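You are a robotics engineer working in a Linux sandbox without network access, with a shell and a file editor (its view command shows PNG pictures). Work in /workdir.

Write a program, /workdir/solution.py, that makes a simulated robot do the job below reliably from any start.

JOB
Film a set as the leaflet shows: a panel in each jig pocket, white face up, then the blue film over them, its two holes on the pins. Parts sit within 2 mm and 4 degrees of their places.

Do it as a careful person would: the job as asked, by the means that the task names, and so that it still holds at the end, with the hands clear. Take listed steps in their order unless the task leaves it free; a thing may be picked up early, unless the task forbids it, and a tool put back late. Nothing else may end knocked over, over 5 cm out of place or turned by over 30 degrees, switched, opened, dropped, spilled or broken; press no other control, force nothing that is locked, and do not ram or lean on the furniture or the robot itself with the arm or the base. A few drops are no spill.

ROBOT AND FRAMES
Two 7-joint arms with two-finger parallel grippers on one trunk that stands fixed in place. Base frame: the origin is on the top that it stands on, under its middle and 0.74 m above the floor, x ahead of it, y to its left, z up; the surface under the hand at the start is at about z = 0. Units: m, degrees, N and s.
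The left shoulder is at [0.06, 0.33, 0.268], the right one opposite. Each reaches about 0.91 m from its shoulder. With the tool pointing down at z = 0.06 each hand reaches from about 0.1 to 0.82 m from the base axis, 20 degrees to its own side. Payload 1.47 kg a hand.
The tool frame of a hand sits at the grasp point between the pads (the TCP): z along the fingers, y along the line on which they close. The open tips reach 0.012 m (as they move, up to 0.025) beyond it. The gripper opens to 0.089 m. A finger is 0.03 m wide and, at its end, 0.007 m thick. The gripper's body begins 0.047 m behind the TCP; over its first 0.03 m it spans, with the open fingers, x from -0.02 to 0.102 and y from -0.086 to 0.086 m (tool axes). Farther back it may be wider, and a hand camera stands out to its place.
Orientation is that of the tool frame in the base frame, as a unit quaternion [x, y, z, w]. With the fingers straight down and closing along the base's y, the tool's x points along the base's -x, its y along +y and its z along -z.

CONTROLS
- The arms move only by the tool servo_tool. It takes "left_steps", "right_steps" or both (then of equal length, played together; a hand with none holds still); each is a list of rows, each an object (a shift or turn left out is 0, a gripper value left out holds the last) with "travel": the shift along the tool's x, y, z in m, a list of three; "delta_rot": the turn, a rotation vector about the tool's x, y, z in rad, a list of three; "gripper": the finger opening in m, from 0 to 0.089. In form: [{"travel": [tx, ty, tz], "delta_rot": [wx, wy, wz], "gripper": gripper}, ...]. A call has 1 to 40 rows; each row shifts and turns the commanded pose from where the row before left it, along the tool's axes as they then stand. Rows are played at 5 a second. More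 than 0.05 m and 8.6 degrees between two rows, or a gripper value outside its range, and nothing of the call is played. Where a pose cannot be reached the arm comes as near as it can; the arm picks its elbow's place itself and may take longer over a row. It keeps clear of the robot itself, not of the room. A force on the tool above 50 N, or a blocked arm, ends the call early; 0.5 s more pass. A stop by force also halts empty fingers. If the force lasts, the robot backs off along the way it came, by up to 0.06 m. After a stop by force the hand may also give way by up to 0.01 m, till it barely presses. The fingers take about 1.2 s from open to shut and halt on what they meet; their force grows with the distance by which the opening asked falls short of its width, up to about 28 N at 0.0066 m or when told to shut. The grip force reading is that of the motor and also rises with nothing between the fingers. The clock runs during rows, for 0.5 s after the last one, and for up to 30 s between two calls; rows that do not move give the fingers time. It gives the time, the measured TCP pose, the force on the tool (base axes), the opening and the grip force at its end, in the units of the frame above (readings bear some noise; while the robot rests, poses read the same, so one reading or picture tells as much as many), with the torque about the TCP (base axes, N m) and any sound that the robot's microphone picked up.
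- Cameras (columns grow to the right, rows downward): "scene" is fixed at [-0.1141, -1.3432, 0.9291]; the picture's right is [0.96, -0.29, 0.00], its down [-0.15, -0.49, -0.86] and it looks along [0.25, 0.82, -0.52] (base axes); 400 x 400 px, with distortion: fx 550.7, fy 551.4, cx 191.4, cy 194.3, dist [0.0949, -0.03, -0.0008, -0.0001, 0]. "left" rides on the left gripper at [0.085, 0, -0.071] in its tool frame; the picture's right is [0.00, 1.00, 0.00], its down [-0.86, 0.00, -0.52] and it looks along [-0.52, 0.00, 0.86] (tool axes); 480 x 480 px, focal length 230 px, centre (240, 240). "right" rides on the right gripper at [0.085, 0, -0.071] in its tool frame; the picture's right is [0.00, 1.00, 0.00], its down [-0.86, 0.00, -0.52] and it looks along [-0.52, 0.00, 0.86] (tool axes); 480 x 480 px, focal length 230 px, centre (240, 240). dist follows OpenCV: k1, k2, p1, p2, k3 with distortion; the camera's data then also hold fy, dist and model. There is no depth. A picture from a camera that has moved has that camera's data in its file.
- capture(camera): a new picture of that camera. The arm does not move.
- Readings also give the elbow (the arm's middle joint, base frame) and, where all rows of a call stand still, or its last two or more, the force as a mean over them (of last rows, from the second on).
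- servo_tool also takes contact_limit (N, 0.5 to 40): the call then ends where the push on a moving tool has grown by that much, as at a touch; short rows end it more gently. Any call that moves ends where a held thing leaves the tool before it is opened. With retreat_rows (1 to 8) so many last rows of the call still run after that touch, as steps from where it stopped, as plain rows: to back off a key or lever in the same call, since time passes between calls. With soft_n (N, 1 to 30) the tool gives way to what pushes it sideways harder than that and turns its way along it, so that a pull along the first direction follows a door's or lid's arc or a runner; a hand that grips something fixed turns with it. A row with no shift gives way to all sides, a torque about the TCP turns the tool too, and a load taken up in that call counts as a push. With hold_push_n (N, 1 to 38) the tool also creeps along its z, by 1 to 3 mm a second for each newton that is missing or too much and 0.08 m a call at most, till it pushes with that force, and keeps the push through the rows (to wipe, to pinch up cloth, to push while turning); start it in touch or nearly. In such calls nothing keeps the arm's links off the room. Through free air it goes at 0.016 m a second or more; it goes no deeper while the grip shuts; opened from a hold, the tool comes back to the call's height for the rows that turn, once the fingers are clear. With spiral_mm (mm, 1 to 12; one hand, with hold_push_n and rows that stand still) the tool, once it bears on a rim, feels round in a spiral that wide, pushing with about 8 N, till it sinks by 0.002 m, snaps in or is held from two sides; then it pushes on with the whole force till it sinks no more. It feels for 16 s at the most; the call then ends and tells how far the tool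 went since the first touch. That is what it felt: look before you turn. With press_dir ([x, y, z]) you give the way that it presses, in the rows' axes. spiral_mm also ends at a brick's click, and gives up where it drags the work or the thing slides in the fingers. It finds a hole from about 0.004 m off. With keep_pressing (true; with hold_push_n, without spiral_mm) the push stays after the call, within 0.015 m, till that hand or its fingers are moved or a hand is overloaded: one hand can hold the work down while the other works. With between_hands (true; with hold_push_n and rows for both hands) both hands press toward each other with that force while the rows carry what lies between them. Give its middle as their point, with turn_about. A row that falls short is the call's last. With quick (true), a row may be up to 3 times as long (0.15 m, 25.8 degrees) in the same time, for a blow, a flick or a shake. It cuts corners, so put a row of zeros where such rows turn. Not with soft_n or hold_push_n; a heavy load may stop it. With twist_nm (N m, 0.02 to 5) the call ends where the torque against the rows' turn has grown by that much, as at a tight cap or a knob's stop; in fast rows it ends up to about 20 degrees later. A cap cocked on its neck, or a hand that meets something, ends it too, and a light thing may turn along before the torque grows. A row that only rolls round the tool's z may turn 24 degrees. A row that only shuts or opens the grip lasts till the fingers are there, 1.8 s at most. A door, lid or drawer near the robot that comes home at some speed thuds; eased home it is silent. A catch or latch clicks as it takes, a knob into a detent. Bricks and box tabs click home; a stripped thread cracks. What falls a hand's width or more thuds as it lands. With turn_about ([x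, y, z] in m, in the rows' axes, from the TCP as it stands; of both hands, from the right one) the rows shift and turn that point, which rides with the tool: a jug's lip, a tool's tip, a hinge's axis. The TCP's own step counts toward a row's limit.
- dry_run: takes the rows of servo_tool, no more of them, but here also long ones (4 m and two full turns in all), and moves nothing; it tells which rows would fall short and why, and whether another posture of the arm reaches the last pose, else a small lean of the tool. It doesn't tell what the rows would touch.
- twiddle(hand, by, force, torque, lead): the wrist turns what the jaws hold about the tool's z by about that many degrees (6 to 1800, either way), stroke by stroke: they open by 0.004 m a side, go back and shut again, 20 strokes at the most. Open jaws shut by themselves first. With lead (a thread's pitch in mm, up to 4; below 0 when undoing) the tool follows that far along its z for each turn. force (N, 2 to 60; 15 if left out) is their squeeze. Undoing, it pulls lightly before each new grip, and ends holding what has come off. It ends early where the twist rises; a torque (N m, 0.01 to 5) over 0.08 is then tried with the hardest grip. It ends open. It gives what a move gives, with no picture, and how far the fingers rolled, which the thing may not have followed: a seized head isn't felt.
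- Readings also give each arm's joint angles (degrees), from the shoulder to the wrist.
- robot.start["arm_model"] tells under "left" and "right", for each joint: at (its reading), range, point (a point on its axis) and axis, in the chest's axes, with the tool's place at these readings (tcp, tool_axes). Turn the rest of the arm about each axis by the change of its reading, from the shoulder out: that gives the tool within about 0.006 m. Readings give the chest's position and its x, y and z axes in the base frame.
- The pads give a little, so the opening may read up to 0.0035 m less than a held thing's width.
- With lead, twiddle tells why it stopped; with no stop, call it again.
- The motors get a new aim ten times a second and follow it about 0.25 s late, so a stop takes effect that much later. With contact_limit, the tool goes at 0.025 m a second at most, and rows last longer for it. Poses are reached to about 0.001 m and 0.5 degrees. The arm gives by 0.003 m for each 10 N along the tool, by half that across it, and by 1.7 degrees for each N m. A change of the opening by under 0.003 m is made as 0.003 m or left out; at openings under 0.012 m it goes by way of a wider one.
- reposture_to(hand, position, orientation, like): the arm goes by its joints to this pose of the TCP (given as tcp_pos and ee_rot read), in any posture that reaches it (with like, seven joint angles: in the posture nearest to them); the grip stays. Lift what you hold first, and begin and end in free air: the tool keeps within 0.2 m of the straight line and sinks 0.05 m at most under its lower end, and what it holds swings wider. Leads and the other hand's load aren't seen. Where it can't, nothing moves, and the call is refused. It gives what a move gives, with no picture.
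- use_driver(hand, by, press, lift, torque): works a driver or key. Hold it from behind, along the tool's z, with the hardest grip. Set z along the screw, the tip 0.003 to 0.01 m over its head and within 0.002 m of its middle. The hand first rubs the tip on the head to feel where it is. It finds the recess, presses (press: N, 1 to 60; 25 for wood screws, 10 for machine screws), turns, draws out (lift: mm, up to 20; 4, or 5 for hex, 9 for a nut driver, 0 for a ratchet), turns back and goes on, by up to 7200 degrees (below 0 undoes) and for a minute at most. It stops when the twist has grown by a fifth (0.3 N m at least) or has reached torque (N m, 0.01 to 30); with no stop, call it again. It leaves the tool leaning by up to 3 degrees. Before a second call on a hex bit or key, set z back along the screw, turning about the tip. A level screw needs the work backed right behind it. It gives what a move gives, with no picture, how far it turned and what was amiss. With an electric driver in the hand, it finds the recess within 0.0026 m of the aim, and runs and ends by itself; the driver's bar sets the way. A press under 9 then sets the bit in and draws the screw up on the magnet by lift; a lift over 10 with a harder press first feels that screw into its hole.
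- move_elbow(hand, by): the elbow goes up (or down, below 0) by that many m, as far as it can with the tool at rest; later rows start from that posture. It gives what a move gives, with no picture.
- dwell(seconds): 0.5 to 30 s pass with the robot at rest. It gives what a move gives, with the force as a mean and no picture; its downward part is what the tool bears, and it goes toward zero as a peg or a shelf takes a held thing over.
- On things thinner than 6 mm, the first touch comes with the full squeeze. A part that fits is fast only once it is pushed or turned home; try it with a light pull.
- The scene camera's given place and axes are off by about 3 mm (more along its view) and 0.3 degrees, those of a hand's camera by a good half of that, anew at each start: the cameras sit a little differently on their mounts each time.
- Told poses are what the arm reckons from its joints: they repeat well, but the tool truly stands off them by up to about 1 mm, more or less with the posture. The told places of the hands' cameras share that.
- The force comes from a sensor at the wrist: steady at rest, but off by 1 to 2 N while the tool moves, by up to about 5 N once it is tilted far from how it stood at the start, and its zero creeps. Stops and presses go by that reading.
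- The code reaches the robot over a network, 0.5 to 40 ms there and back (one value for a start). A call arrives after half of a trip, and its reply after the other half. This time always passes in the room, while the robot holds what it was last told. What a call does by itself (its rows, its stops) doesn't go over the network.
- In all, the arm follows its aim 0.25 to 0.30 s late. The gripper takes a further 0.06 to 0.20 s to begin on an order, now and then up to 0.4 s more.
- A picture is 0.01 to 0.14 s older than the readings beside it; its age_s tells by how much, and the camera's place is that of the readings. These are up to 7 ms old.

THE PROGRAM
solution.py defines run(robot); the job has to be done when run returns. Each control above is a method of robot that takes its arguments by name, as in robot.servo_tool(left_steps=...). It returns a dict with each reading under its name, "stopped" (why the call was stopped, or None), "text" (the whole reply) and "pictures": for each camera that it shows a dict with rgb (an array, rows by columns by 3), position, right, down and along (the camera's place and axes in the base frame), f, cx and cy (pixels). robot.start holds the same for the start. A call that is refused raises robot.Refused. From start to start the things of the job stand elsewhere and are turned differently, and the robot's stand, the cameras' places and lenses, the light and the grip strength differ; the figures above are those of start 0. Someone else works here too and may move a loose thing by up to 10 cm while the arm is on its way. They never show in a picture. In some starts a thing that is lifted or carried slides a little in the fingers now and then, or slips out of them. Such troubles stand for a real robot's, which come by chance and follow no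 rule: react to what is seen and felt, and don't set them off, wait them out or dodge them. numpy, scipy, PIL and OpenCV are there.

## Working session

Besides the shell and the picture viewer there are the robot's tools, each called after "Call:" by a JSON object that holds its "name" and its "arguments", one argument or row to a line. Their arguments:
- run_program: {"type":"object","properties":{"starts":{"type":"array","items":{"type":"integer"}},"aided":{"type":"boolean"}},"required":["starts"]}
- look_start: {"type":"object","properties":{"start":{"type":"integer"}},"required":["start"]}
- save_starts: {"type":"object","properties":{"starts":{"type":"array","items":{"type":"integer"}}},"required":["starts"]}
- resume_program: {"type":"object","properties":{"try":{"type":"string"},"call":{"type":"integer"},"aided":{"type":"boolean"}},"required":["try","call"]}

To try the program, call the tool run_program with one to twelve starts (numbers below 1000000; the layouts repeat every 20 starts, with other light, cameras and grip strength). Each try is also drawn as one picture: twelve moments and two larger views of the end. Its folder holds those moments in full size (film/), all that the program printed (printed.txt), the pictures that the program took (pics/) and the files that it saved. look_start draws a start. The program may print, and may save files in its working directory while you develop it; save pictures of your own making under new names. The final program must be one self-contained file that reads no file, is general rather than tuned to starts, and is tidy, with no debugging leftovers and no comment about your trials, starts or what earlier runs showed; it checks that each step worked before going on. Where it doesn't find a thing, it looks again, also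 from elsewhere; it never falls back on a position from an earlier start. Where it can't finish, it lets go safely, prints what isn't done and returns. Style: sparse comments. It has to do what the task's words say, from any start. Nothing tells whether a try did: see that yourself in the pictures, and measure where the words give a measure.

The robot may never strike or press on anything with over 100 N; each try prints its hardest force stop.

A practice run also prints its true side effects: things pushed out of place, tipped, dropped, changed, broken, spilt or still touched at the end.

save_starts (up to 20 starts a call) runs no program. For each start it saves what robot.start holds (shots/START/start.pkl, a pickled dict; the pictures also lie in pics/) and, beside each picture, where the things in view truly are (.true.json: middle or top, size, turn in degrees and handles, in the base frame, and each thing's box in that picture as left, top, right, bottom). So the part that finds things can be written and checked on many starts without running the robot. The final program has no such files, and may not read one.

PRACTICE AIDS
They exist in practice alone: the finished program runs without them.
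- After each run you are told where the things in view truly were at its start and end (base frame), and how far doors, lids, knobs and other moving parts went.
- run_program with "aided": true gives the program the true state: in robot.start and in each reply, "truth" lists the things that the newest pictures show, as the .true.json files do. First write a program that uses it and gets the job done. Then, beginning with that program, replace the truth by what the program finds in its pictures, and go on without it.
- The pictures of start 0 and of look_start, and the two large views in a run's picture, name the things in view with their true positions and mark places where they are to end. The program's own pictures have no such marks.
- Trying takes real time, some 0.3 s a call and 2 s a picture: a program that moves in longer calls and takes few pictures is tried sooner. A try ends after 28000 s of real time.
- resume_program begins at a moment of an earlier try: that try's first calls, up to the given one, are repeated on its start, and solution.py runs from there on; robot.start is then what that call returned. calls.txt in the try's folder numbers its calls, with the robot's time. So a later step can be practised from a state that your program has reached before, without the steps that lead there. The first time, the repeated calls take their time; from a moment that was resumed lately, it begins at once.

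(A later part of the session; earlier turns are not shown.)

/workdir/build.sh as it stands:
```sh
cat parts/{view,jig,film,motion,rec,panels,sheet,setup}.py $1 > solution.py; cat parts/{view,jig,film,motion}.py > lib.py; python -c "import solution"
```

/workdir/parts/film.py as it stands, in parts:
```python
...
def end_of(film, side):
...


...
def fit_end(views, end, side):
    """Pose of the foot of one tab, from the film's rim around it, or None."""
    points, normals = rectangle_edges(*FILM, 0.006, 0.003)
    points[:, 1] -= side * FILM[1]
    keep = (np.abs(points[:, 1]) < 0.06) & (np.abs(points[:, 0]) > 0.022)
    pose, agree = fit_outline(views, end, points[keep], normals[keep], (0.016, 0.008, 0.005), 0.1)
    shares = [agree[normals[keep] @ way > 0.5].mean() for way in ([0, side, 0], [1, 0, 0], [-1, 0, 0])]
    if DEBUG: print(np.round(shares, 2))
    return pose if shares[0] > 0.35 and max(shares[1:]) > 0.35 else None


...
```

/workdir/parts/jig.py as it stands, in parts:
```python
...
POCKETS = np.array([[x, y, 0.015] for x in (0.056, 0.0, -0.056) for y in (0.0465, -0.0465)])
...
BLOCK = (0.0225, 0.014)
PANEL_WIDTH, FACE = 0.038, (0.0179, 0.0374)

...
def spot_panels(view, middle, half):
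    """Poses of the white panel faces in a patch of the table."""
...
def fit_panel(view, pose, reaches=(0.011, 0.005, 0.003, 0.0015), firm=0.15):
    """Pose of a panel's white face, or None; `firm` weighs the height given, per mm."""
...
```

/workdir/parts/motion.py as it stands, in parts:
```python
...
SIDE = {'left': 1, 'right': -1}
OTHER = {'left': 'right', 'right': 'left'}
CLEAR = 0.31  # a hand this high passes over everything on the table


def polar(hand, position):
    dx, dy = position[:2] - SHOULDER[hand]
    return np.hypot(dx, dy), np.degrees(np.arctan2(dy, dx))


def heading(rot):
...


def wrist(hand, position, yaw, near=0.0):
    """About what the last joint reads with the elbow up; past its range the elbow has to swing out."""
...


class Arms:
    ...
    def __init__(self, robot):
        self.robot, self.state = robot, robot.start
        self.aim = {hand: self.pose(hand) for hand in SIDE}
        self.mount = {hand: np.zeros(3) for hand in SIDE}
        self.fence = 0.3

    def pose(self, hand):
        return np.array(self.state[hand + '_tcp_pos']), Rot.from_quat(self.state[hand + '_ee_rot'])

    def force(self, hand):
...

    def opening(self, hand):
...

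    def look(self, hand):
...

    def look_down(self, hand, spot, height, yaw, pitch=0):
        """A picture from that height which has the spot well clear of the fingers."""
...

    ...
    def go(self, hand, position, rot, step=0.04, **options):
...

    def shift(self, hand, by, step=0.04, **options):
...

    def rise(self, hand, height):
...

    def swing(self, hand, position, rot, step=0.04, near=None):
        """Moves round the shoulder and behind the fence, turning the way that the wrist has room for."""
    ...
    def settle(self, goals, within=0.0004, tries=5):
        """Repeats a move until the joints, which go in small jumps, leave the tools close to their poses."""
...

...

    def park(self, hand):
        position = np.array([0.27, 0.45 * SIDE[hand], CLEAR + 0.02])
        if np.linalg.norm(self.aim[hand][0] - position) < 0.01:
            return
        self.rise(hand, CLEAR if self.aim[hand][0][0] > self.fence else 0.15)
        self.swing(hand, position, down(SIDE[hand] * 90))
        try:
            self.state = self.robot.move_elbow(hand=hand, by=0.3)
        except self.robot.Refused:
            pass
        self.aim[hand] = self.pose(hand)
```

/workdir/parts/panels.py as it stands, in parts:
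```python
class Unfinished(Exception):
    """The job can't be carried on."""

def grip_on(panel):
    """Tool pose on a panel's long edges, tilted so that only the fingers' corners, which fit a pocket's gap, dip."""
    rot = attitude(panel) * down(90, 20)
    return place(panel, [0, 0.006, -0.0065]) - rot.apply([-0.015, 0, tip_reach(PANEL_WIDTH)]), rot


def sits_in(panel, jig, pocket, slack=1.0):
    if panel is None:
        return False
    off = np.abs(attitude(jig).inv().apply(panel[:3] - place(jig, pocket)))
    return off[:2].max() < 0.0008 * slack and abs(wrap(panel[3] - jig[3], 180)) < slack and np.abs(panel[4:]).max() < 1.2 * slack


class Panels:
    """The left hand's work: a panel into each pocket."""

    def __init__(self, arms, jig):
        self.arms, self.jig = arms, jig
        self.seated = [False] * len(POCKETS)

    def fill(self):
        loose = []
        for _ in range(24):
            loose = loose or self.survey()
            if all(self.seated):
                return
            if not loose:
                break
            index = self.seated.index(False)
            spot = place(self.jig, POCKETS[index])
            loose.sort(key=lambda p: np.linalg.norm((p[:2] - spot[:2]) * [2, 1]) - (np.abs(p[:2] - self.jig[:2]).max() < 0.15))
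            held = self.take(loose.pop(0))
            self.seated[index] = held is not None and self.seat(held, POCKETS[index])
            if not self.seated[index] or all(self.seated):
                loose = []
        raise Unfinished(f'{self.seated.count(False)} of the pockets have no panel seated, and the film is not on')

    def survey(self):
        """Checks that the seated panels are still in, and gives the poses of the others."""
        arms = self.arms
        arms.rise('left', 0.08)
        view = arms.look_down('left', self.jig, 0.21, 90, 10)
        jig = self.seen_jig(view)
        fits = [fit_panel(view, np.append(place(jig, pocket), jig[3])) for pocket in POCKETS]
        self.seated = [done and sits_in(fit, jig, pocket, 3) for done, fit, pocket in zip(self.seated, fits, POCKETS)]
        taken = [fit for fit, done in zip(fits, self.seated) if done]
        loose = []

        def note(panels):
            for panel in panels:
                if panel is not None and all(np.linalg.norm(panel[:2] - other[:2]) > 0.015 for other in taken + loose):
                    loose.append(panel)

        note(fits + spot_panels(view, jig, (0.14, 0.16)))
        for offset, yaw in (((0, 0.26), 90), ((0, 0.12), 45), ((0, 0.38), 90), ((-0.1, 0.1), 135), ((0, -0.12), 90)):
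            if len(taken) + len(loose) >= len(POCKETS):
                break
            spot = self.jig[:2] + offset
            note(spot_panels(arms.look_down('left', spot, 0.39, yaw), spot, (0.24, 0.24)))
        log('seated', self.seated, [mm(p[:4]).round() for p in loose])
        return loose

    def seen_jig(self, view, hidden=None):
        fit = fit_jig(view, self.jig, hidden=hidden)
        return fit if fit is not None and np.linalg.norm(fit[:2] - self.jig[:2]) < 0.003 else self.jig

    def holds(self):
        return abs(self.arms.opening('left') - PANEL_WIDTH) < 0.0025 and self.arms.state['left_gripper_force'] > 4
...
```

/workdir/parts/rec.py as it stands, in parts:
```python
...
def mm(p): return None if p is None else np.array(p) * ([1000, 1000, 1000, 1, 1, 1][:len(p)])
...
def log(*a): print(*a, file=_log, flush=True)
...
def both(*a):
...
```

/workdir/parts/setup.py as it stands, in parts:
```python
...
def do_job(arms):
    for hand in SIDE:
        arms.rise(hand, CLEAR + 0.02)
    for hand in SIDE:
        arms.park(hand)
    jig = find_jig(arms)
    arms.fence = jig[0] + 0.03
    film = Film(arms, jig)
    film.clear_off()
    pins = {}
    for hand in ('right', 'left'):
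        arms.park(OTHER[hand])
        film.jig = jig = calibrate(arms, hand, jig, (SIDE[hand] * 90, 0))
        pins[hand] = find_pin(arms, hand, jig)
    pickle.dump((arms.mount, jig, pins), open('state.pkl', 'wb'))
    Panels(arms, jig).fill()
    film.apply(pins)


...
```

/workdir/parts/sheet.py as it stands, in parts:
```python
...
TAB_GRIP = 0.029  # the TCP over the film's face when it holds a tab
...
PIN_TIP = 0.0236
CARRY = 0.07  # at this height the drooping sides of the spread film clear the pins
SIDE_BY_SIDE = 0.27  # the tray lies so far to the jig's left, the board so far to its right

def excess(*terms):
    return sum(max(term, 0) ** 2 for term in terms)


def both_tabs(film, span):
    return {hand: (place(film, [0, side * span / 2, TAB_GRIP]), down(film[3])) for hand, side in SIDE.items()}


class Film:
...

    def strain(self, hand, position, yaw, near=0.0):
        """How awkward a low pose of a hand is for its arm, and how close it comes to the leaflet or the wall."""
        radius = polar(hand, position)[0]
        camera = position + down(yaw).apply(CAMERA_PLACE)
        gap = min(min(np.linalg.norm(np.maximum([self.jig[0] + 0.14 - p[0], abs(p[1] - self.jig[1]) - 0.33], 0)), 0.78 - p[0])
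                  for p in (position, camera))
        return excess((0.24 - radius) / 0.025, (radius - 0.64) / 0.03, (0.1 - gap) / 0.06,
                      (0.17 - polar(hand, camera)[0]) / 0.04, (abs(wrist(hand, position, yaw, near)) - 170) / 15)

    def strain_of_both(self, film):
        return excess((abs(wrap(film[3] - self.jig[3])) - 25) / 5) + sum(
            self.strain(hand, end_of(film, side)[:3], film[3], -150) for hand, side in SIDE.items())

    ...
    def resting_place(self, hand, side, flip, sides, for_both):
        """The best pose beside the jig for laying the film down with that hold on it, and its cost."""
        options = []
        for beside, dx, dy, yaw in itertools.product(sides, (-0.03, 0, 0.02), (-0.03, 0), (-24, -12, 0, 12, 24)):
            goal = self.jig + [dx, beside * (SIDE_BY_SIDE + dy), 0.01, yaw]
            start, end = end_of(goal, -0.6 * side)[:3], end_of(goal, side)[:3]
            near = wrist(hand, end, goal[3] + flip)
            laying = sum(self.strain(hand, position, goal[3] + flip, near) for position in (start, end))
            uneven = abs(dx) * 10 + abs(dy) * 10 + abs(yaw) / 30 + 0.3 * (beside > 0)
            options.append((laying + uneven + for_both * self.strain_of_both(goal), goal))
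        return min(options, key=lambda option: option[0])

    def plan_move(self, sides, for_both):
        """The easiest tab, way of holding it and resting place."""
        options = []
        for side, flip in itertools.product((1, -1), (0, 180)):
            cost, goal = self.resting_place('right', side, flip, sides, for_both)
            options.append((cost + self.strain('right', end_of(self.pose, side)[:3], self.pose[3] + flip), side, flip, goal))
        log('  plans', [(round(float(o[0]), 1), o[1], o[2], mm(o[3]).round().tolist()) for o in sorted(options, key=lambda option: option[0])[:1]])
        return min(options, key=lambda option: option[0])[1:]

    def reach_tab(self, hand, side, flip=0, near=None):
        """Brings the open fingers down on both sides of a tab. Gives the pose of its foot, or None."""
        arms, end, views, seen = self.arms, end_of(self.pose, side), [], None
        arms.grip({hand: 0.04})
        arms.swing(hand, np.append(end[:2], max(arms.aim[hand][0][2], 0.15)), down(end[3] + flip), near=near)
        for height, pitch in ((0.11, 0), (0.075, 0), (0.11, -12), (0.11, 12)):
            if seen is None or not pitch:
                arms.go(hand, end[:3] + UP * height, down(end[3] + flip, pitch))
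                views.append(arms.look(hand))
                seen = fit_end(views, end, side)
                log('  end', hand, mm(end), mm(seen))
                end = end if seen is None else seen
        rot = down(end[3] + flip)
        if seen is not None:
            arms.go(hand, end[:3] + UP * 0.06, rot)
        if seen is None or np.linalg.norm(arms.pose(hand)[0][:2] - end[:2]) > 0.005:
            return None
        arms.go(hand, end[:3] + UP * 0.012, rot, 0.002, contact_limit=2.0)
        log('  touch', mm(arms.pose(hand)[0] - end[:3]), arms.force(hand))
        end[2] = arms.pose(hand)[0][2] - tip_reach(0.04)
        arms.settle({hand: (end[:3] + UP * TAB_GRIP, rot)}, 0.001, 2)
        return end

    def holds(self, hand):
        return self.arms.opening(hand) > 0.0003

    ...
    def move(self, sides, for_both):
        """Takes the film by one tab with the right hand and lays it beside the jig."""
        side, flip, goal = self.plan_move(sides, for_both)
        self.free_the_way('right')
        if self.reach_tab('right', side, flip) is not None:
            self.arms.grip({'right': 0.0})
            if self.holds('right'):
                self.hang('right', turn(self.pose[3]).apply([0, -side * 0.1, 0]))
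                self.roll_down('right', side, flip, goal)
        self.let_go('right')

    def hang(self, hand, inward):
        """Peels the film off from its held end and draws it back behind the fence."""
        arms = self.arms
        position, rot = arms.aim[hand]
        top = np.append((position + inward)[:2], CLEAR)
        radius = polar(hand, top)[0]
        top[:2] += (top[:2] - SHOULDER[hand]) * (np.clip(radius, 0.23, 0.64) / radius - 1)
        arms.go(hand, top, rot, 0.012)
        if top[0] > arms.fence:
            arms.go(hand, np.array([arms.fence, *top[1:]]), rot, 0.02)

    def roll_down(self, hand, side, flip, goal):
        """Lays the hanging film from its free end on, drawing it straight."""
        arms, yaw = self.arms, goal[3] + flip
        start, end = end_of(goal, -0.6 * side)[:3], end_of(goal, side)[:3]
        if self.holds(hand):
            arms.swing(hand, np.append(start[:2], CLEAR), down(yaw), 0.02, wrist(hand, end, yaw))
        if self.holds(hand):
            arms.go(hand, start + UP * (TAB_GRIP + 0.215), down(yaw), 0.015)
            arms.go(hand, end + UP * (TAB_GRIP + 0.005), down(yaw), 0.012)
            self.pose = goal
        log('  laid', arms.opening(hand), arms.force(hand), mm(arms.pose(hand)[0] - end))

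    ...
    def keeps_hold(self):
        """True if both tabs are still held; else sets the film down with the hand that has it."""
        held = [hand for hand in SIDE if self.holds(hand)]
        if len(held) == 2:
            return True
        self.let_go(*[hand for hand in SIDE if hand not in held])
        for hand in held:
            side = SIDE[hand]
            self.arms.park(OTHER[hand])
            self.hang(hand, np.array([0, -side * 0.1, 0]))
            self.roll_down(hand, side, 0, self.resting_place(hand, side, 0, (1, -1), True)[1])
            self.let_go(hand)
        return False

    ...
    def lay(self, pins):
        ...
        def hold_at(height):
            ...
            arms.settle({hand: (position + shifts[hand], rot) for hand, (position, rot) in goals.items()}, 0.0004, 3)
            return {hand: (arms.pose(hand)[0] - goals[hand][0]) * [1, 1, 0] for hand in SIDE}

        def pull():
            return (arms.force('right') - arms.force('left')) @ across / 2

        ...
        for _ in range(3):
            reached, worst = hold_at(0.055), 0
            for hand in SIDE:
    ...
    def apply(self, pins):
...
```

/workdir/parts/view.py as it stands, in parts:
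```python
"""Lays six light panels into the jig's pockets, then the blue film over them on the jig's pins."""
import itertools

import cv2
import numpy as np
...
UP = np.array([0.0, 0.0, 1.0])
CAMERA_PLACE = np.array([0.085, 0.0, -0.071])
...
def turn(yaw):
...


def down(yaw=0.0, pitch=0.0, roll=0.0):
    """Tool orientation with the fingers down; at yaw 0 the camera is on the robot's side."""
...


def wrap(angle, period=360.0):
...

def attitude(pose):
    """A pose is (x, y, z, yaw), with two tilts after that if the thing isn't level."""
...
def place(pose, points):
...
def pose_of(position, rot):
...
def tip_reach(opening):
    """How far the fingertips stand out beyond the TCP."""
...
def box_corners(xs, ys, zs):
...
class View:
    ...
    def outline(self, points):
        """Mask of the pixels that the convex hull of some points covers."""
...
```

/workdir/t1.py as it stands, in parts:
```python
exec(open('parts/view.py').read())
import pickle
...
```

View /workdir/v/a.png

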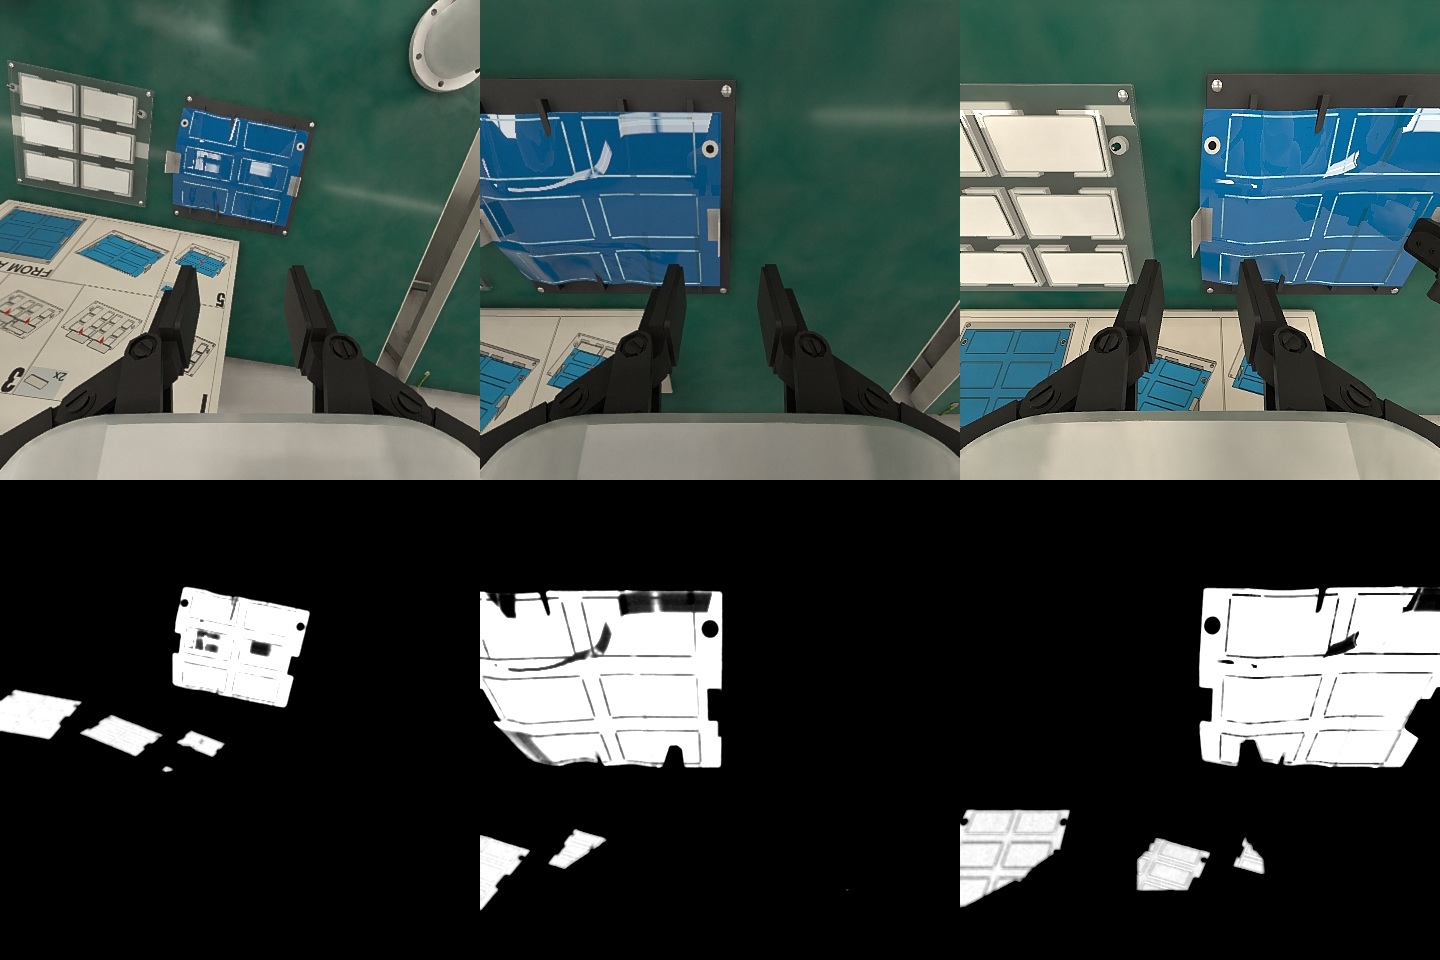

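```bash
cd /workdir; python - <<'E'
s=open('parts/film.py').read()
s=s.replace("normals[keep], (0.016, 0.008, 0.005), 0.1)","normals[keep], (0.009, 0.005), 0.3)")
open('parts/film.py','w').write(s)

s=open('parts/motion.py').read()
s=s.replace("""        self.fence = 0.3

""","""        self.fence, self.leaflet = 0.3, None

    def keep_off_leaflet(self, jig):
        \"\"\"The leaflet stands somewhere in a strip behind the jig.\"\"\"
        self.fence, self.leaflet = jig[0] + 0.03, jig[:2] + [0.14, 0]

    def strain(self, hand, position, rot, near=0.0):
        \"\"\"How awkward a low pose is for the arm, and how close it comes to the columns, the leaflet or the wall.\"\"\"
        radius = polar(hand, position - rot.apply([0, 0, FLANGE]))[0]
        parts = position, position + rot.apply(CAMERA_PLACE)
        gap = min(min(np.linalg.norm(np.maximum([self.leaflet[0] - p[0], abs(p[1] - self.leaflet[1]) - 0.33], 0)), 0.78 - p[0])
                  for p in parts)
        column = min(polar(owner, p)[0] for owner in SIDE for p in parts)
        return excess((0.26 - radius) / 0.025, (radius - 0.64) / 0.03, (0.1 - gap) / 0.06, (0.16 - column) / 0.012,
                      (abs(wrist(hand, position, heading(rot), near)) - 170) / 15)

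    def reached(self, hand, position):
        return np.linalg.norm(self.pose(hand)[0] - position) < 0.005

""")
s=s.replace("def polar(","def excess(*terms):\n    return sum(max(term, 0) ** 2 for term in terms)\n\n\ndef polar(",1)
s=s.replace("CLEAR = 0.31","FLANGE = 0.247  # from the TCP back to the wrist\nCLEAR = 0.31")
open('parts/motion.py','w').write(s)

s=open('parts/sheet.py').read()
a=s.index('def excess'); b=s.index('def both_tabs'); s=s[:a]+s[b:]
a=s.index('    def strain(self'); b=s.index('    def strain_of_both'); s=s[:a]+s[b:]
s=s.replace("self.strain(hand, end_of(film, side)[:3], film[3], -150)","self.arms.strain(hand, end_of(film, side)[:3], down(film[3]), -150)")
s=s.replace("self.strain(hand, position, goal[3] + flip, near)","self.arms.strain(hand, position, down(goal[3] + flip), near)")
s=s.replace("self.strain('right', end_of(self.pose, side)[:3], self.pose[3] + flip)","self.arms.strain('right', end_of(self.pose, side)[:3], down(self.pose[3] + flip))")
s=s.replace("""            arms.go(hand, end + UP * (TAB_GRIP + 0.005), down(yaw), 0.012)
""","""            arms.go(hand, end_of(goal, 0.8 * side)[:3] + UP * (TAB_GRIP + 0.022), down(yaw), 0.012)
            arms.go(hand, end + UP * (TAB_GRIP + 0.004), down(yaw), 0.003, contact_limit=4.0)
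""")
s=s.replace("""                self.hang('right', turn(self.pose[3]).apply([0, -side * 0.1, 0]))
                self.roll_down('right', side, flip, goal)
""","""                if self.hang('right', turn(self.pose[3]).apply([0, -side * 0.1, 0])):
                    self.roll_down('right', side, flip, goal)
""")
s=s.replace("""        arms.go(hand, top, rot, 0.012)
        if top[0] > arms.fence:
            arms.go(hand, np.array([arms.fence, *top[1:]]), rot, 0.02)
""","""        return arms.go(hand, top, rot, 0.012, contact_limit=30) and arms.go(hand, np.array([min(top[0], arms.fence), *top[1:]]), rot, 0.02)
""")
s=s.replace("""            self.hang(hand, np.array([0, -side * 0.1, 0]))
            self.roll_down(""","""            if self.hang(hand, np.array([0, -side * 0.1, 0])):
                self.roll_down(""")
s=s.replace("CARRY = 0.07","CARRY = 0.08").replace("hold_at(0.055)","hold_at(0.06)")
s=s.replace("np.linalg.norm(arms.pose(hand)[0][:2] - end[:2]) > 0.005","not arms.reached(hand, end[:3] + UP * 0.06)")
open('parts/sheet.py','w').write(s)
s=open('parts/setup.py').read()
s=s.replace("arms.fence = jig[0] + 0.03","arms.keep_off_leaflet(jig)")
open('parts/setup.py','w').write(s)

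s=open('parts/panels.py').read()
a=s.index('def grip_on'); b=s.index('def sits_in')
s=s[:a]+'''Grip = namedtuple('Grip', 'hand yaw pitch width cost')
# Tilted, so that only the fingers' corners dip: they fit the gap in a pocket's side.
SIDE_GRIPS = [Grip(hand, yaw, 20, PANEL_WIDTH, cost)
              for hand, yaw, cost in (('left', 90, 0), ('left', -90, 0.5), ('right', -90, 3), ('right', 90, 3))]
# Only for fetching a panel from a place that no side grip reaches.
END_GRIPS = [Grip(hand, yaw, 45, PANEL_LENGTH, 6) for hand in SIDE for yaw in (0, 180)]


def grip_on(panel, grip):
    rot = attitude(panel) * down(grip.yaw, grip.pitch)
    corner = place(panel, turn(grip.yaw).apply([0.00024 * (45 - grip.pitch), 0, -0.0065]))
    return corner - rot.apply([-0.015, 0, tip_reach(grip.width)]), rot


'''+s[b:]
a=s.index('class Panels'); b=s.index('    def survey')
s=s[:a]+'''class Panels:
    """Puts a panel into each pocket, the far row first."""

    def __init__(self, arms, jig):
        self.arms, self.jig = arms, jig
        self.seated = [False] * len(POCKETS)
        self.misses = []

    def fill(self):
        loose = []
        for _ in range(24):
            loose = loose or self.survey()
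            if all(self.seated):
                return
            if not loose:
                break
            index = self.seated.index(False)
            pick, grip = self.choose(loose, np.append(place(self.jig, POCKETS[index]), self.jig[3]))
            panel = loose.pop(pick)
            held = self.take(panel, grip)
            if held is None:
                self.misses.append((panel, grip))
            elif grip in END_GRIPS:
                self.fetch(grip)
            else:
                self.seated[index] = self.seat(grip, held, POCKETS[index])
            if not self.seated[index] or all(self.seated):
                loose = []
        raise Unfinished(f'{self.seated.count(False)} of the pockets have no panel seated, and the film is not on')

    def choose(self, loose, pocket):
        """Which panel to take for a pocket, and how. Those lying on the jig come first."""
        def cost(panel, grip):
            ends = [panel[:4]] + [pocket] * (grip in SIDE_GRIPS)
            missed = sum(other == grip and np.linalg.norm(where[:2] - panel[:2]) < 0.02 for where, other in self.misses)
            return grip.cost + 3 * missed + sum(self.arms.strain(grip.hand, *grip_on(pose, grip)) for pose in ends)

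        def order(pick):
            distance = np.linalg.norm((loose[pick][:2] - pocket[:2]) * [2, 1])
            return distance + (grips[pick] in END_GRIPS) - 2 * (np.abs(loose[pick][:2] - self.jig[:2]).max() < 0.15)

        grips = [min(SIDE_GRIPS + END_GRIPS, key=lambda grip: cost(panel, grip)) for panel in loose]
        pick = min(range(len(loose)), key=order)
        log('choose', mm(loose[pick][:4]).round(), grips[pick], [round(float(cost(loose[pick], g)), 1) for g in SIDE_GRIPS + END_GRIPS])
        return pick, grips[pick]

'''+s[b:]
s=s.replace("""        arms.rise('left', 0.08)
        view = arms.look_down('left', self.jig, 0.21, 90, 10)
""","""        arms.make_room('left', down(90), 0.08)
        view = arms.look_down('left', self.jig, 0.21, 90, 10)
""")
a=s.index('    def holds')
s=s[:a]+'''    def holds(self, grip):
        return abs(self.arms.opening(grip.hand) - grip.width) < 0.0025 and self.arms.state[grip.hand + '_gripper_force'] > 4

    def let_go(self, grip):
        self.arms.grip({grip.hand: grip.width + 0.009})
        self.arms.shift(grip.hand, UP * 0.028, 0.015)

    def take(self, panel, grip):
        """Lifts a panel. Gives its pose in the tool's frame, or None."""
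        arms, hand = self.arms, grip.hand
        arms.make_room(hand, grip_on(panel, grip)[1], 0.06)
        if abs(arms.opening(hand) - grip.width - 0.009) > 0.003:
            arms.grip({hand: grip.width + 0.009})
        for _ in range(3):
            position, rot = grip_on(panel[:4], grip)
            position[2] = max(position[2], 0.037) + 0.026
            if arms.aim[hand][0][2] > 0.12:
                arms.swing(hand, np.append(position[:2], arms.aim[hand][0][2]), rot)
            arms.go(hand, position, rot)
            view = arms.look(hand)
            guesses = [panel] + [p for p in spot_panels(view, panel, (0.07, 0.08)) if np.linalg.norm(p[:2] - panel[:2]) < 0.025]
            fit = next((fit for fit in (fit_panel(view, guess, firm=0.05) for guess in guesses) if fit is not None), None)
            log('panel', mm(panel), '->', mm(fit))
            if fit is None or not arms.reached(hand, position):
                return None
            fit[3] = panel[3] + wrap(fit[3] - panel[3], 180)
            steady = np.linalg.norm(fit[:3] - panel[:3]) < 0.007 and abs(fit[3] - panel[3]) < 5
            panel = fit if np.abs(fit[4:]).max() > 2.5 else fit[:4]
            if steady:
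                break
        position, rot = grip_on(panel, grip)
        arms.go(hand, position + UP * 0.011, rot)
        if arms.reached(hand, position + UP * 0.011):
            arms.go(hand, position, rot, 0.001, contact_limit=2.5)
        log('  down', mm(arms.pose(hand)[0] - position), arms.force(hand))
        if np.linalg.norm(arms.pose(hand)[0] - position) < 0.0055:
            arms.grip({hand: grip.width - 0.004})
        if not self.holds(grip):
            self.let_go(grip)
            return None
        position, rot = arms.pose(hand)
        held = pose_of(rot.inv().apply(panel[:3] - position), rot.inv() * attitude(panel))
        arms.shift(hand, UP * (max(0.042, panel[2] + 0.012) - panel[2]), 0.012)
        return held

    def fetch(self, grip):
        """Sets the held panel down a little further the way that the hand leans."""
        lean = self.arms.aim[grip.hand][1].apply(-UP) * [1, 1, 0]
        self.arms.shift(grip.hand, lean * 0.08 / np.linalg.norm(lean), 0.02)
        self.arms.shift(grip.hand, -UP * 0.045, 0.002, contact_limit=2.0)
        self.let_go(grip)

    def seat(self, grip, held, pocket):
        """Carries the held panel over a pocket, lowers it till it touches and lets go. True if it then sits."""
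        arms, jig, hand = self.arms, self.jig, grip.hand
        for height in (0.027, 0.006, 0.006, 0.006):
            rot = attitude(jig) * attitude(held).inv()
            position = place(jig, pocket) - rot.apply(held[:3])
            if self.holds(grip):
                arms.settle({hand: (position + UP * height, rot)}, 0.0005, 1 if height > 0.01 else 4)
            if not self.holds(grip):
                both('  LOST')
                self.let_go(grip)
                return False
            view = arms.look(hand)
            panel = fit_panel(view, pose_of(view.tcp + view.rot.apply(held[:3]), view.rot * attitude(held)), firm=0.3)
            if panel is None:
                both('  no fit in hand')
                continue
            jig = self.seen_jig(view, view.outline(place(panel, box_corners((-0.022, 0.022), (-0.042, 0.042), (0, -0.003)))))
            held = pose_of(view.rot.inv().apply(panel[:3] - view.tcp), view.rot.inv() * attitude(panel))
            off = panel[:2] - place(jig, pocket)[:2]
            log('  held', mm(held), 'off', mm(off), panel[3:] , 'jig', mm(jig))
            if height < 0.01 and np.abs(off).max() < 0.0007 and abs(panel[3] - jig[3]) < 0.7:
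                break
        arms.go(hand, position - UP * 0.003, rot, 0.0005, contact_limit=2.0)
        log('  touch', mm(arms.pose(hand)[0] - position))
        self.let_go(grip)
        view = arms.look(hand)
        jig = self.seen_jig(view)
        panel = fit_panel(view, np.append(place(jig, pocket), jig[3]))
        log('  placed', None if panel is None else (mm(panel[:3] - place(jig, pocket)), panel[3:]), sits_in(panel, jig, pocket))
        return sits_in(panel, jig, pocket)
'''
open('parts/panels.py','w').write(s)

s=open('parts/jig.py').read()
s=s.replace("PANEL_WIDTH, FACE = 0.038, (0.0179, 0.0374)","PANEL_WIDTH, PANEL_LENGTH, FACE = 0.038, 0.077, (0.0179, 0.0374)")
open('parts/jig.py','w').write(s)
s=open('parts/view.py').read()
s=s.replace("import itertools\n","import itertools\nfrom collections import namedtuple\n")
open('parts/view.py','w').write(s)
s=open('parts/motion.py').read()
s=s.replace("    def park(self","""    def make_room(self, hand, rot, height):
        \"\"\"Parks the other hand and raises this one, above the leaflet if it has far to turn.\"\"\"
        far = abs(wrap(heading(rot) - heading(self.aim[hand][1]))) > 50
        self.rise(hand, CLEAR if far else height)
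        self.park(OTHER[hand])

    def park(self""")
open('parts/motion.py','w').write(s)
E
bash build.sh
```

```text
(no output)
```

Call:
{"name": "run_program", "arguments": {
  "starts": [14,19,4,18]
}}

```text
start 14: the program crashed; ended at 256 s after 201 calls; force stops 0; side effects: fs panel1 is still touched; picture: runs/022_start14/film.png
truly, at the start (base frame, m): framed light panel middle [0.319, 0.295, 0.014], turned -86.0 degrees; framed light panel middle [0.317, 0.199, 0.014], turned -90.0 degrees; framed light panel middle [0.253, 0.297, 0.014], turned -91.0 degrees; framed light panel middle [0.255, 0.199, 0.014], turned -86.0 degrees; framed light panel middle [0.19, 0.298, 0.014], turned -90.0 degrees; framed light panel middle [0.185, 0.196, 0.014], turned -91.0 degrees; blue tabbed film middle [0.409, -0.361, 0.016], turned -7.0 degrees; filming leaflet middle [0.487, 0.015, 0.133], turned -91.0 degrees
truly, at the end (base frame, m): framed light panel middle [0.3, 0.251, 0.039], turned -87.0 degrees; framed light panel middle [0.305, 0.027, 0.014], turned -90.0 degrees; framed light panel middle [0.25, -0.066, 0.014], turned -90.0 degrees; framed light panel middle [0.306, -0.067, 0.014], turned -90.0 degrees; framed light panel middle [0.19, 0.298, 0.014], turned -90.0 degrees; framed light panel middle [0.251, 0.026, 0.014], turned -90.0 degrees; blue tabbed film middle [0.409, -0.361, 0.016], turned -7.0 degrees; filming leaflet middle [0.487, 0.015, 0.133], turned -91.0 degrees
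  no fit in hand
  no fit in hand
  no fit in hand
  no fit in hand
Traceback (most recent call last):
  File "solution.py", line 1105, in run
    do_job(arms)
    ~~~~~~^^^^^^
  File "solution.py", line 1098, in do_job
    Panels(arms, jig).fill()
    ~~~~~~~~~~~~~~~~~~~~~~^^
  File "solution.py", line 638, in fill
    self.seated[index] = self.seat(grip, held, POCKETS[index])
                         ~~~~~~~~~^^^^^^^^^^^^^^^^^^^^^^^^^^^^
  File "solution.py", line 763, in seat
    arms.go(hand, position - UP * 0.003, rot, 0.0005, contact_limit=2.0)
    ~~~~~~~^^^^^^^^^^^^^^^^^^^^^^^^^^^^^^^^^^^^^^^^^^^^^^^^^^^^^^^^^^^^^
  File "solution.py", line 496, in go
    return self.line({hand: (position, rot)}, step, **options)
           ~~~~~~~~~^^^^^^^^^^^^^^^^^^^^^^^^^^^^^^^^^^^^^^^^^^
  File "solution.py", line 491, in line
    return self.play({hand: [(self.aim[hand][0] + shift * t, self.aim[hand][1] * Rot.from_rotvec(spin * t))
           ~~~~~~~~~^^^^^^^^^^^^^^^^^^^^^^^^^^^^^^^^^^^^^^^^^^^^^^^^^^^^^^^^^^^^^^^^^^^^^^^^^^^^^^^^^^^^^^^
  File "solution.py", line 569, in _p
    ok = _play(self, paths, **options)
  File "solution.py", line 470, in play
    self.state = self.robot.servo_tool(**steps, **options)
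                 ~~~~~~~~~~~~~~~~~~~~~^^^^^^^^^^^^^^^^^^^^
Refused: row 1 steps farther than a row can; nothing moved

start 19: the program ran to its end; ended at 693 s after 469 calls; force stops 0; side effects: none; picture: runs/022_start19/film.png
truly, at the start (base frame, m): framed light panel middle [0.328, 0.243, 0.014], turned -88.0 degrees; framed light panel middle [0.317, 0.149, 0.014], turned -90.0 degrees; framed light panel middle [0.249, 0.252, 0.014], turned -92.0 degrees; framed light panel middle [0.261, 0.154, 0.014], turned -93.0 degrees; framed light panel middle [0.186, 0.246, 0.014], turned -93.0 degrees; framed light panel middle [0.176, 0.148, 0.014], turned -82.0 degrees; blue tabbed film middle [-0.013, -0.539, 0.013], turned -34.0 degrees; filming leaflet middle [0.488, -0.019, 0.133], turned -86.0 degrees
truly, at the end (base frame, m): framed light panel middle [0.246, -0.168, 0.017], turned -84.0 degrees; blue tabbed film middle [0.25, -0.069, 0.029], turned -90.0 degrees
  no fit in hand
  no fit in hand
  no fit in hand
  no fit in hand
Done: six panels are seated and the film lies on both pins.

start 4: the program ran to its end; ended at 627 s after 526 calls; force stops 0; side effects: none; picture: runs/022_start4/film.png
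truly, at the start (base frame, m): framed light panel middle [0.425, 0.45, 0.014], turned -96.0 degrees; framed light panel middle [0.411, 0.349, 0.014], turned -98.0 degrees; framed light panel middle [0.346, 0.447, 0.014], turned -84.0 degrees; framed light panel middle [0.35, 0.346, 0.014], turned -91.0 degrees; framed light panel middle [0.283, 0.452, 0.014], turned -88.0 degrees; framed light panel middle [0.271, 0.354, 0.014], turned -90.0 degrees; blue tabbed film middle [0.194, -0.142, 0.015], turned -103.0 degrees; filming leaflet middle [0.576, 0.062, 0.133], turned -90.0 degrees
truly, at the end (base frame, m): blue tabbed film middle [0.351, 0.13, 0.028], turned -90.0 degrees
  [short] left [353.78 -67.45  85.53] 11.6 0.2 stopped in row 9 (left hand): the held thing left the tool; the commanded pose is now the  [21.4, 20.1, 33.0, 122.6, -16.7, 41.4, -114.3]
  [short] right [ 355.06 -253.95   85.53] 10.6 0.4 stopped in row 9 (left hand): the held thing left the tool; the commanded pose is now the  [14.9, -15.1, -1.1, 161.4, -1.1, 33.7, -165.6]
  [short] left [355.69 234.19  44.  ] 5.3 0.3  [5.5, -8.3, 12.9, 161.1, 4.6, 27.0, -165.4]
  [short] right [356.92  23.92  44.  ] 4.8 0.4  [36.4, 16.1, 13.3, 130.4, -6.4, 33.7, -125.7]
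Done: six panels are seated and the film lies on both pins.

start 18: the program ran to its end; ended at 675 s after 549 calls; force stops 0; side effects: none; picture: runs/022_start18/film.png
truly, at the start (base frame, m): framed light panel middle [0.414, 0.145, 0.014], turned -87.0 degrees; framed light panel middle [0.429, 0.047, 0.014], turned -92.0 degrees; framed light panel middle [0.349, 0.153, 0.014], turned -92.0 degrees; framed light panel middle [0.35, 0.046, 0.014], turned -91.0 degrees; framed light panel middle [0.293, 0.153, 0.014], turned -90.0 degrees; framed light panel middle [0.289, 0.047, 0.014], turned -88.0 degrees; blue tabbed film middle [0.145, -0.473, 0.016], turned 2.0 degrees; filming leaflet middle [0.581, -0.099, 0.133], turned -88.0 degrees
truly, at the end (base frame, m): blue tabbed film middle [0.351, -0.169, 0.029], turned -90.0 degrees
  no fit in hand
  no fit in hand
  no fit in hand
  no fit in hand
Done: six panels are seated and the film lies on both pins.
```

```bash
cd /workdir && ls runs | tail -20 && wc -l parts/*.py && cat parts/motion.py
```

```text
012_start36
012_start37
012_start38
012_start39
013_start6
014_start6
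015_start6
016_start6
017_start6
018_start6
019_start0
019_start14
019_start6
019_start8
020_start14
021_start0
022_start14
022_start18
022_start19
022_start4
   29 parts/base0.py
  102 parts/film.py
  133 parts/jig.py
  168 parts/motion.py
  185 parts/panels.py
   34 parts/rec.py
   68 parts/setup.py
  272 parts/sheet.py
  148 parts/view.py
 1139 total


SHOULDER = {'left': np.array([0.06, 0.33]), 'right': np.array([0.06, -0.33])}
SIDE = {'left': 1, 'right': -1}
OTHER = {'left': 'right', 'right': 'left'}
FLANGE = 0.247  # from the TCP back to the wrist
CLEAR = 0.31  # a hand this high passes over everything on the table


def excess(*terms):
    return sum(max(term, 0) ** 2 for term in terms)


def polar(hand, position):
    dx, dy = position[:2] - SHOULDER[hand]
    return np.hypot(dx, dy), np.degrees(np.arctan2(dy, dx))


def heading(rot):
    across = rot.apply([0, 1, 0])
    return np.degrees(np.arctan2(-across[0], across[1]))


def wrist(hand, position, yaw, near=0.0):
    """About what the last joint reads with the elbow up; past its range the elbow has to swing out."""
    return near + wrap(SIDE[hand] * (yaw - polar(hand, position)[1]) - 180 - near)


class Arms:
    """Moves the hands in the base frame, keeping track of the pose that each was last told."""

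    def __init__(self, robot):
        self.robot, self.state = robot, robot.start
        self.aim = {hand: self.pose(hand) for hand in SIDE}
        self.mount = {hand: np.zeros(3) for hand in SIDE}
        self.fence, self.leaflet = 0.3, None

    def keep_off_leaflet(self, jig):
        """The leaflet stands somewhere in a strip behind the jig."""
        self.fence, self.leaflet = jig[0] + 0.03, jig[:2] + [0.14, 0]

    def strain(self, hand, position, rot, near=0.0):
        """How awkward a low pose is for the arm, and how close it comes to the columns, the leaflet or the wall."""
        radius = polar(hand, position - rot.apply([0, 0, FLANGE]))[0]
        parts = position, position + rot.apply(CAMERA_PLACE)
        gap = min(min(np.linalg.norm(np.maximum([self.leaflet[0] - p[0], abs(p[1] - self.leaflet[1]) - 0.33], 0)), 0.78 - p[0])
                  for p in parts)
        column = min(polar(owner, p)[0] for owner in SIDE for p in parts)
        return excess((0.26 - radius) / 0.025, (radius - 0.64) / 0.03, (0.1 - gap) / 0.06, (0.16 - column) / 0.012,
                      (abs(wrist(hand, position, heading(rot), near)) - 170) / 15)

    def reached(self, hand, position):
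        return np.linalg.norm(self.pose(hand)[0] - position) < 0.005

    def pose(self, hand):
        return np.array(self.state[hand + '_tcp_pos']), Rot.from_quat(self.state[hand + '_ee_rot'])

    def force(self, hand):
        return np.array(self.state[hand + '_force'])

    def opening(self, hand):
        return self.state[hand + '_gripper_width']

    def look(self, hand):
        return View(self.robot.capture(camera=hand)['pictures'][hand], self.pose(hand), self.opening(hand), self.mount[hand])

    def look_down(self, hand, spot, height, yaw, pitch=0):
        """A picture from that height which has the spot well clear of the fingers."""
        rot = down(yaw, pitch)
        ray = rot.apply(np.array([0, -0.3, 1]) @ CAMERA_AXES)
        self.swing(hand, np.array([spot[0], spot[1], 0]) + ray * height / ray[2] - rot.apply(CAMERA_PLACE), rot)
        return self.look(hand)

    def rows(self, hand, path):
        rows, (position, rot) = [], self.aim[hand]
        for next_position, next_rot in path:
            rows.append({'travel': rot.inv().apply(next_position - position).tolist(),
                         'delta_rot': (rot.inv() * next_rot).as_rotvec().tolist()})
            position, rot = next_position, next_rot
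        return rows

    def play(self, paths, **options):
        """Follows a list of close poses for one hand or both. False if a call was stopped."""
        for first in range(0, len(next(iter(paths.values()))), 40):
            parts = {hand: path[first:first + 40] for hand, path in paths.items()}
            steps = {hand + '_steps': self.rows(hand, part) for hand, part in parts.items()}
            self.state = self.robot.servo_tool(**steps, **options)
            for hand, part in parts.items():
                self.update_aim(hand, *part[-1])
            if self.state['stopped']:
                return False
        return True

    def update_aim(self, hand, position, rot):
        now, now_rot = self.pose(hand)
        loaded = np.linalg.norm(self.force(hand)) > 2.5
        if self.state['stopped'] or np.linalg.norm(now - position) > (0.01 if loaded else 0.004):
            self.aim[hand] = now, now_rot
        else:
            gain = 0.0 if loaded else 0.5
            self.aim[hand] = position + gain * (now - position), rot * Rot.from_rotvec(gain * (rot.inv() * now_rot).as_rotvec())

    def line(self, goals, step=0.04, **options):
        """Moves one hand or both straight to (position, orientation)."""
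        spans = {hand: (np.asarray(position) - self.aim[hand][0], (self.aim[hand][1].inv() * rot).as_rotvec())
                 for hand, (position, rot) in goals.items()}
        count = int(max(max(np.linalg.norm(shift) / step, np.linalg.norm(spin) / 0.13) for shift, spin in spans.values())) + 1
        return self.play({hand: [(self.aim[hand][0] + shift * t, self.aim[hand][1] * Rot.from_rotvec(spin * t))
                                 for t in np.arange(1, count + 1) / count]
                          for hand, (shift, spin) in spans.items()}, **options)

    def go(self, hand, position, rot, step=0.04, **options):
        return self.line({hand: (position, rot)}, step, **options)

    def shift(self, hand, by, step=0.04, **options):
        return self.go(hand, self.aim[hand][0] + by, self.aim[hand][1], step, **options)

    def rise(self, hand, height):
        if self.aim[hand][0][2] < height - 0.003:
            self.shift(hand, UP * (height - self.aim[hand][0][2]))

    def swing(self, hand, position, rot, step=0.04, near=None):
        """Moves round the shoulder and behind the fence, turning the way that the wrist has room for."""
        start, start_rot = self.aim[hand]
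        joint = wrist(hand, start, heading(start_rot), self.state[hand + '_joint angles'][6])
        goal = wrist(hand, position, heading(rot), joint if near is None else near)
        if near is None and abs(goal) > 190:
            goal = wrap(goal)
        (r0, a0), (r1, a1) = polar(hand, start), polar(hand, position)
        spin = a1 - a0 + SIDE[hand] * (goal - joint)
        lean = (start_rot.inv() * turn(-spin) * rot).as_rotvec()
        t = np.linspace(0, 1, 400)[:, None]
        angle = np.radians(a0 + t * (a1 - a0))
        radius = np.minimum(r0 + t * (r1 - r0), (max(self.fence, start[0], position[0]) - 0.06) / np.maximum(np.cos(angle), 0.01))
        points = np.hstack([SHOULDER[hand] + radius * np.hstack([np.cos(angle), np.sin(angle)]), start[2] + t * (position[2] - start[2])])
        effort = np.maximum(np.linalg.norm(np.diff(points, axis=0), axis=1) / step,
                            (np.radians(abs(spin)) + np.linalg.norm(lean)) / 399 / (3.2 * step)).cumsum()
        count = int(effort[-1]) + 1
        picks = np.minimum(np.searchsorted(effort, effort[-1] * np.arange(1, count + 1) / count) + 1, 399)
        return self.play({hand: [(points[i], turn(spin * t[i, 0]) * start_rot * Rot.from_rotvec(lean * t[i, 0])) for i in picks]})

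    def settle(self, goals, within=0.0004, tries=5):
        """Repeats a move until the joints, which go in small jumps, leave the tools close to their poses."""
        for _ in range(tries):
            self.line(goals)
            if all(np.linalg.norm((self.pose(hand)[0] - position)[:2]) <= within for hand, (position, _) in goals.items()):
                break

    def grip(self, openings):
        self.state = self.robot.servo_tool(**{hand + '_steps': [{'gripper': width}, {}] for hand, width in openings.items()})

    def make_room(self, hand, rot, height):
        """Parks the other hand and raises this one, above the leaflet if it has far to turn."""
        far = abs(wrap(heading(rot) - heading(self.aim[hand][1]))) > 50
        self.rise(hand, CLEAR if far else height)
        self.park(OTHER[hand])

    def park(self, hand):
        position = np.array([0.27, 0.45 * SIDE[hand], CLEAR + 0.02])
        if np.linalg.norm(self.aim[hand][0] - position) < 0.01:
            return
        self.rise(hand, CLEAR if self.aim[hand][0][0] > self.fence else 0.15)
        self.swing(hand, position, down(SIDE[hand] * 90))
        try:
            self.state = self.robot.move_elbow(hand=hand, by=0.3)
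        except self.robot.Refused:
            pass
        self.aim[hand] = self.pose(hand)
```

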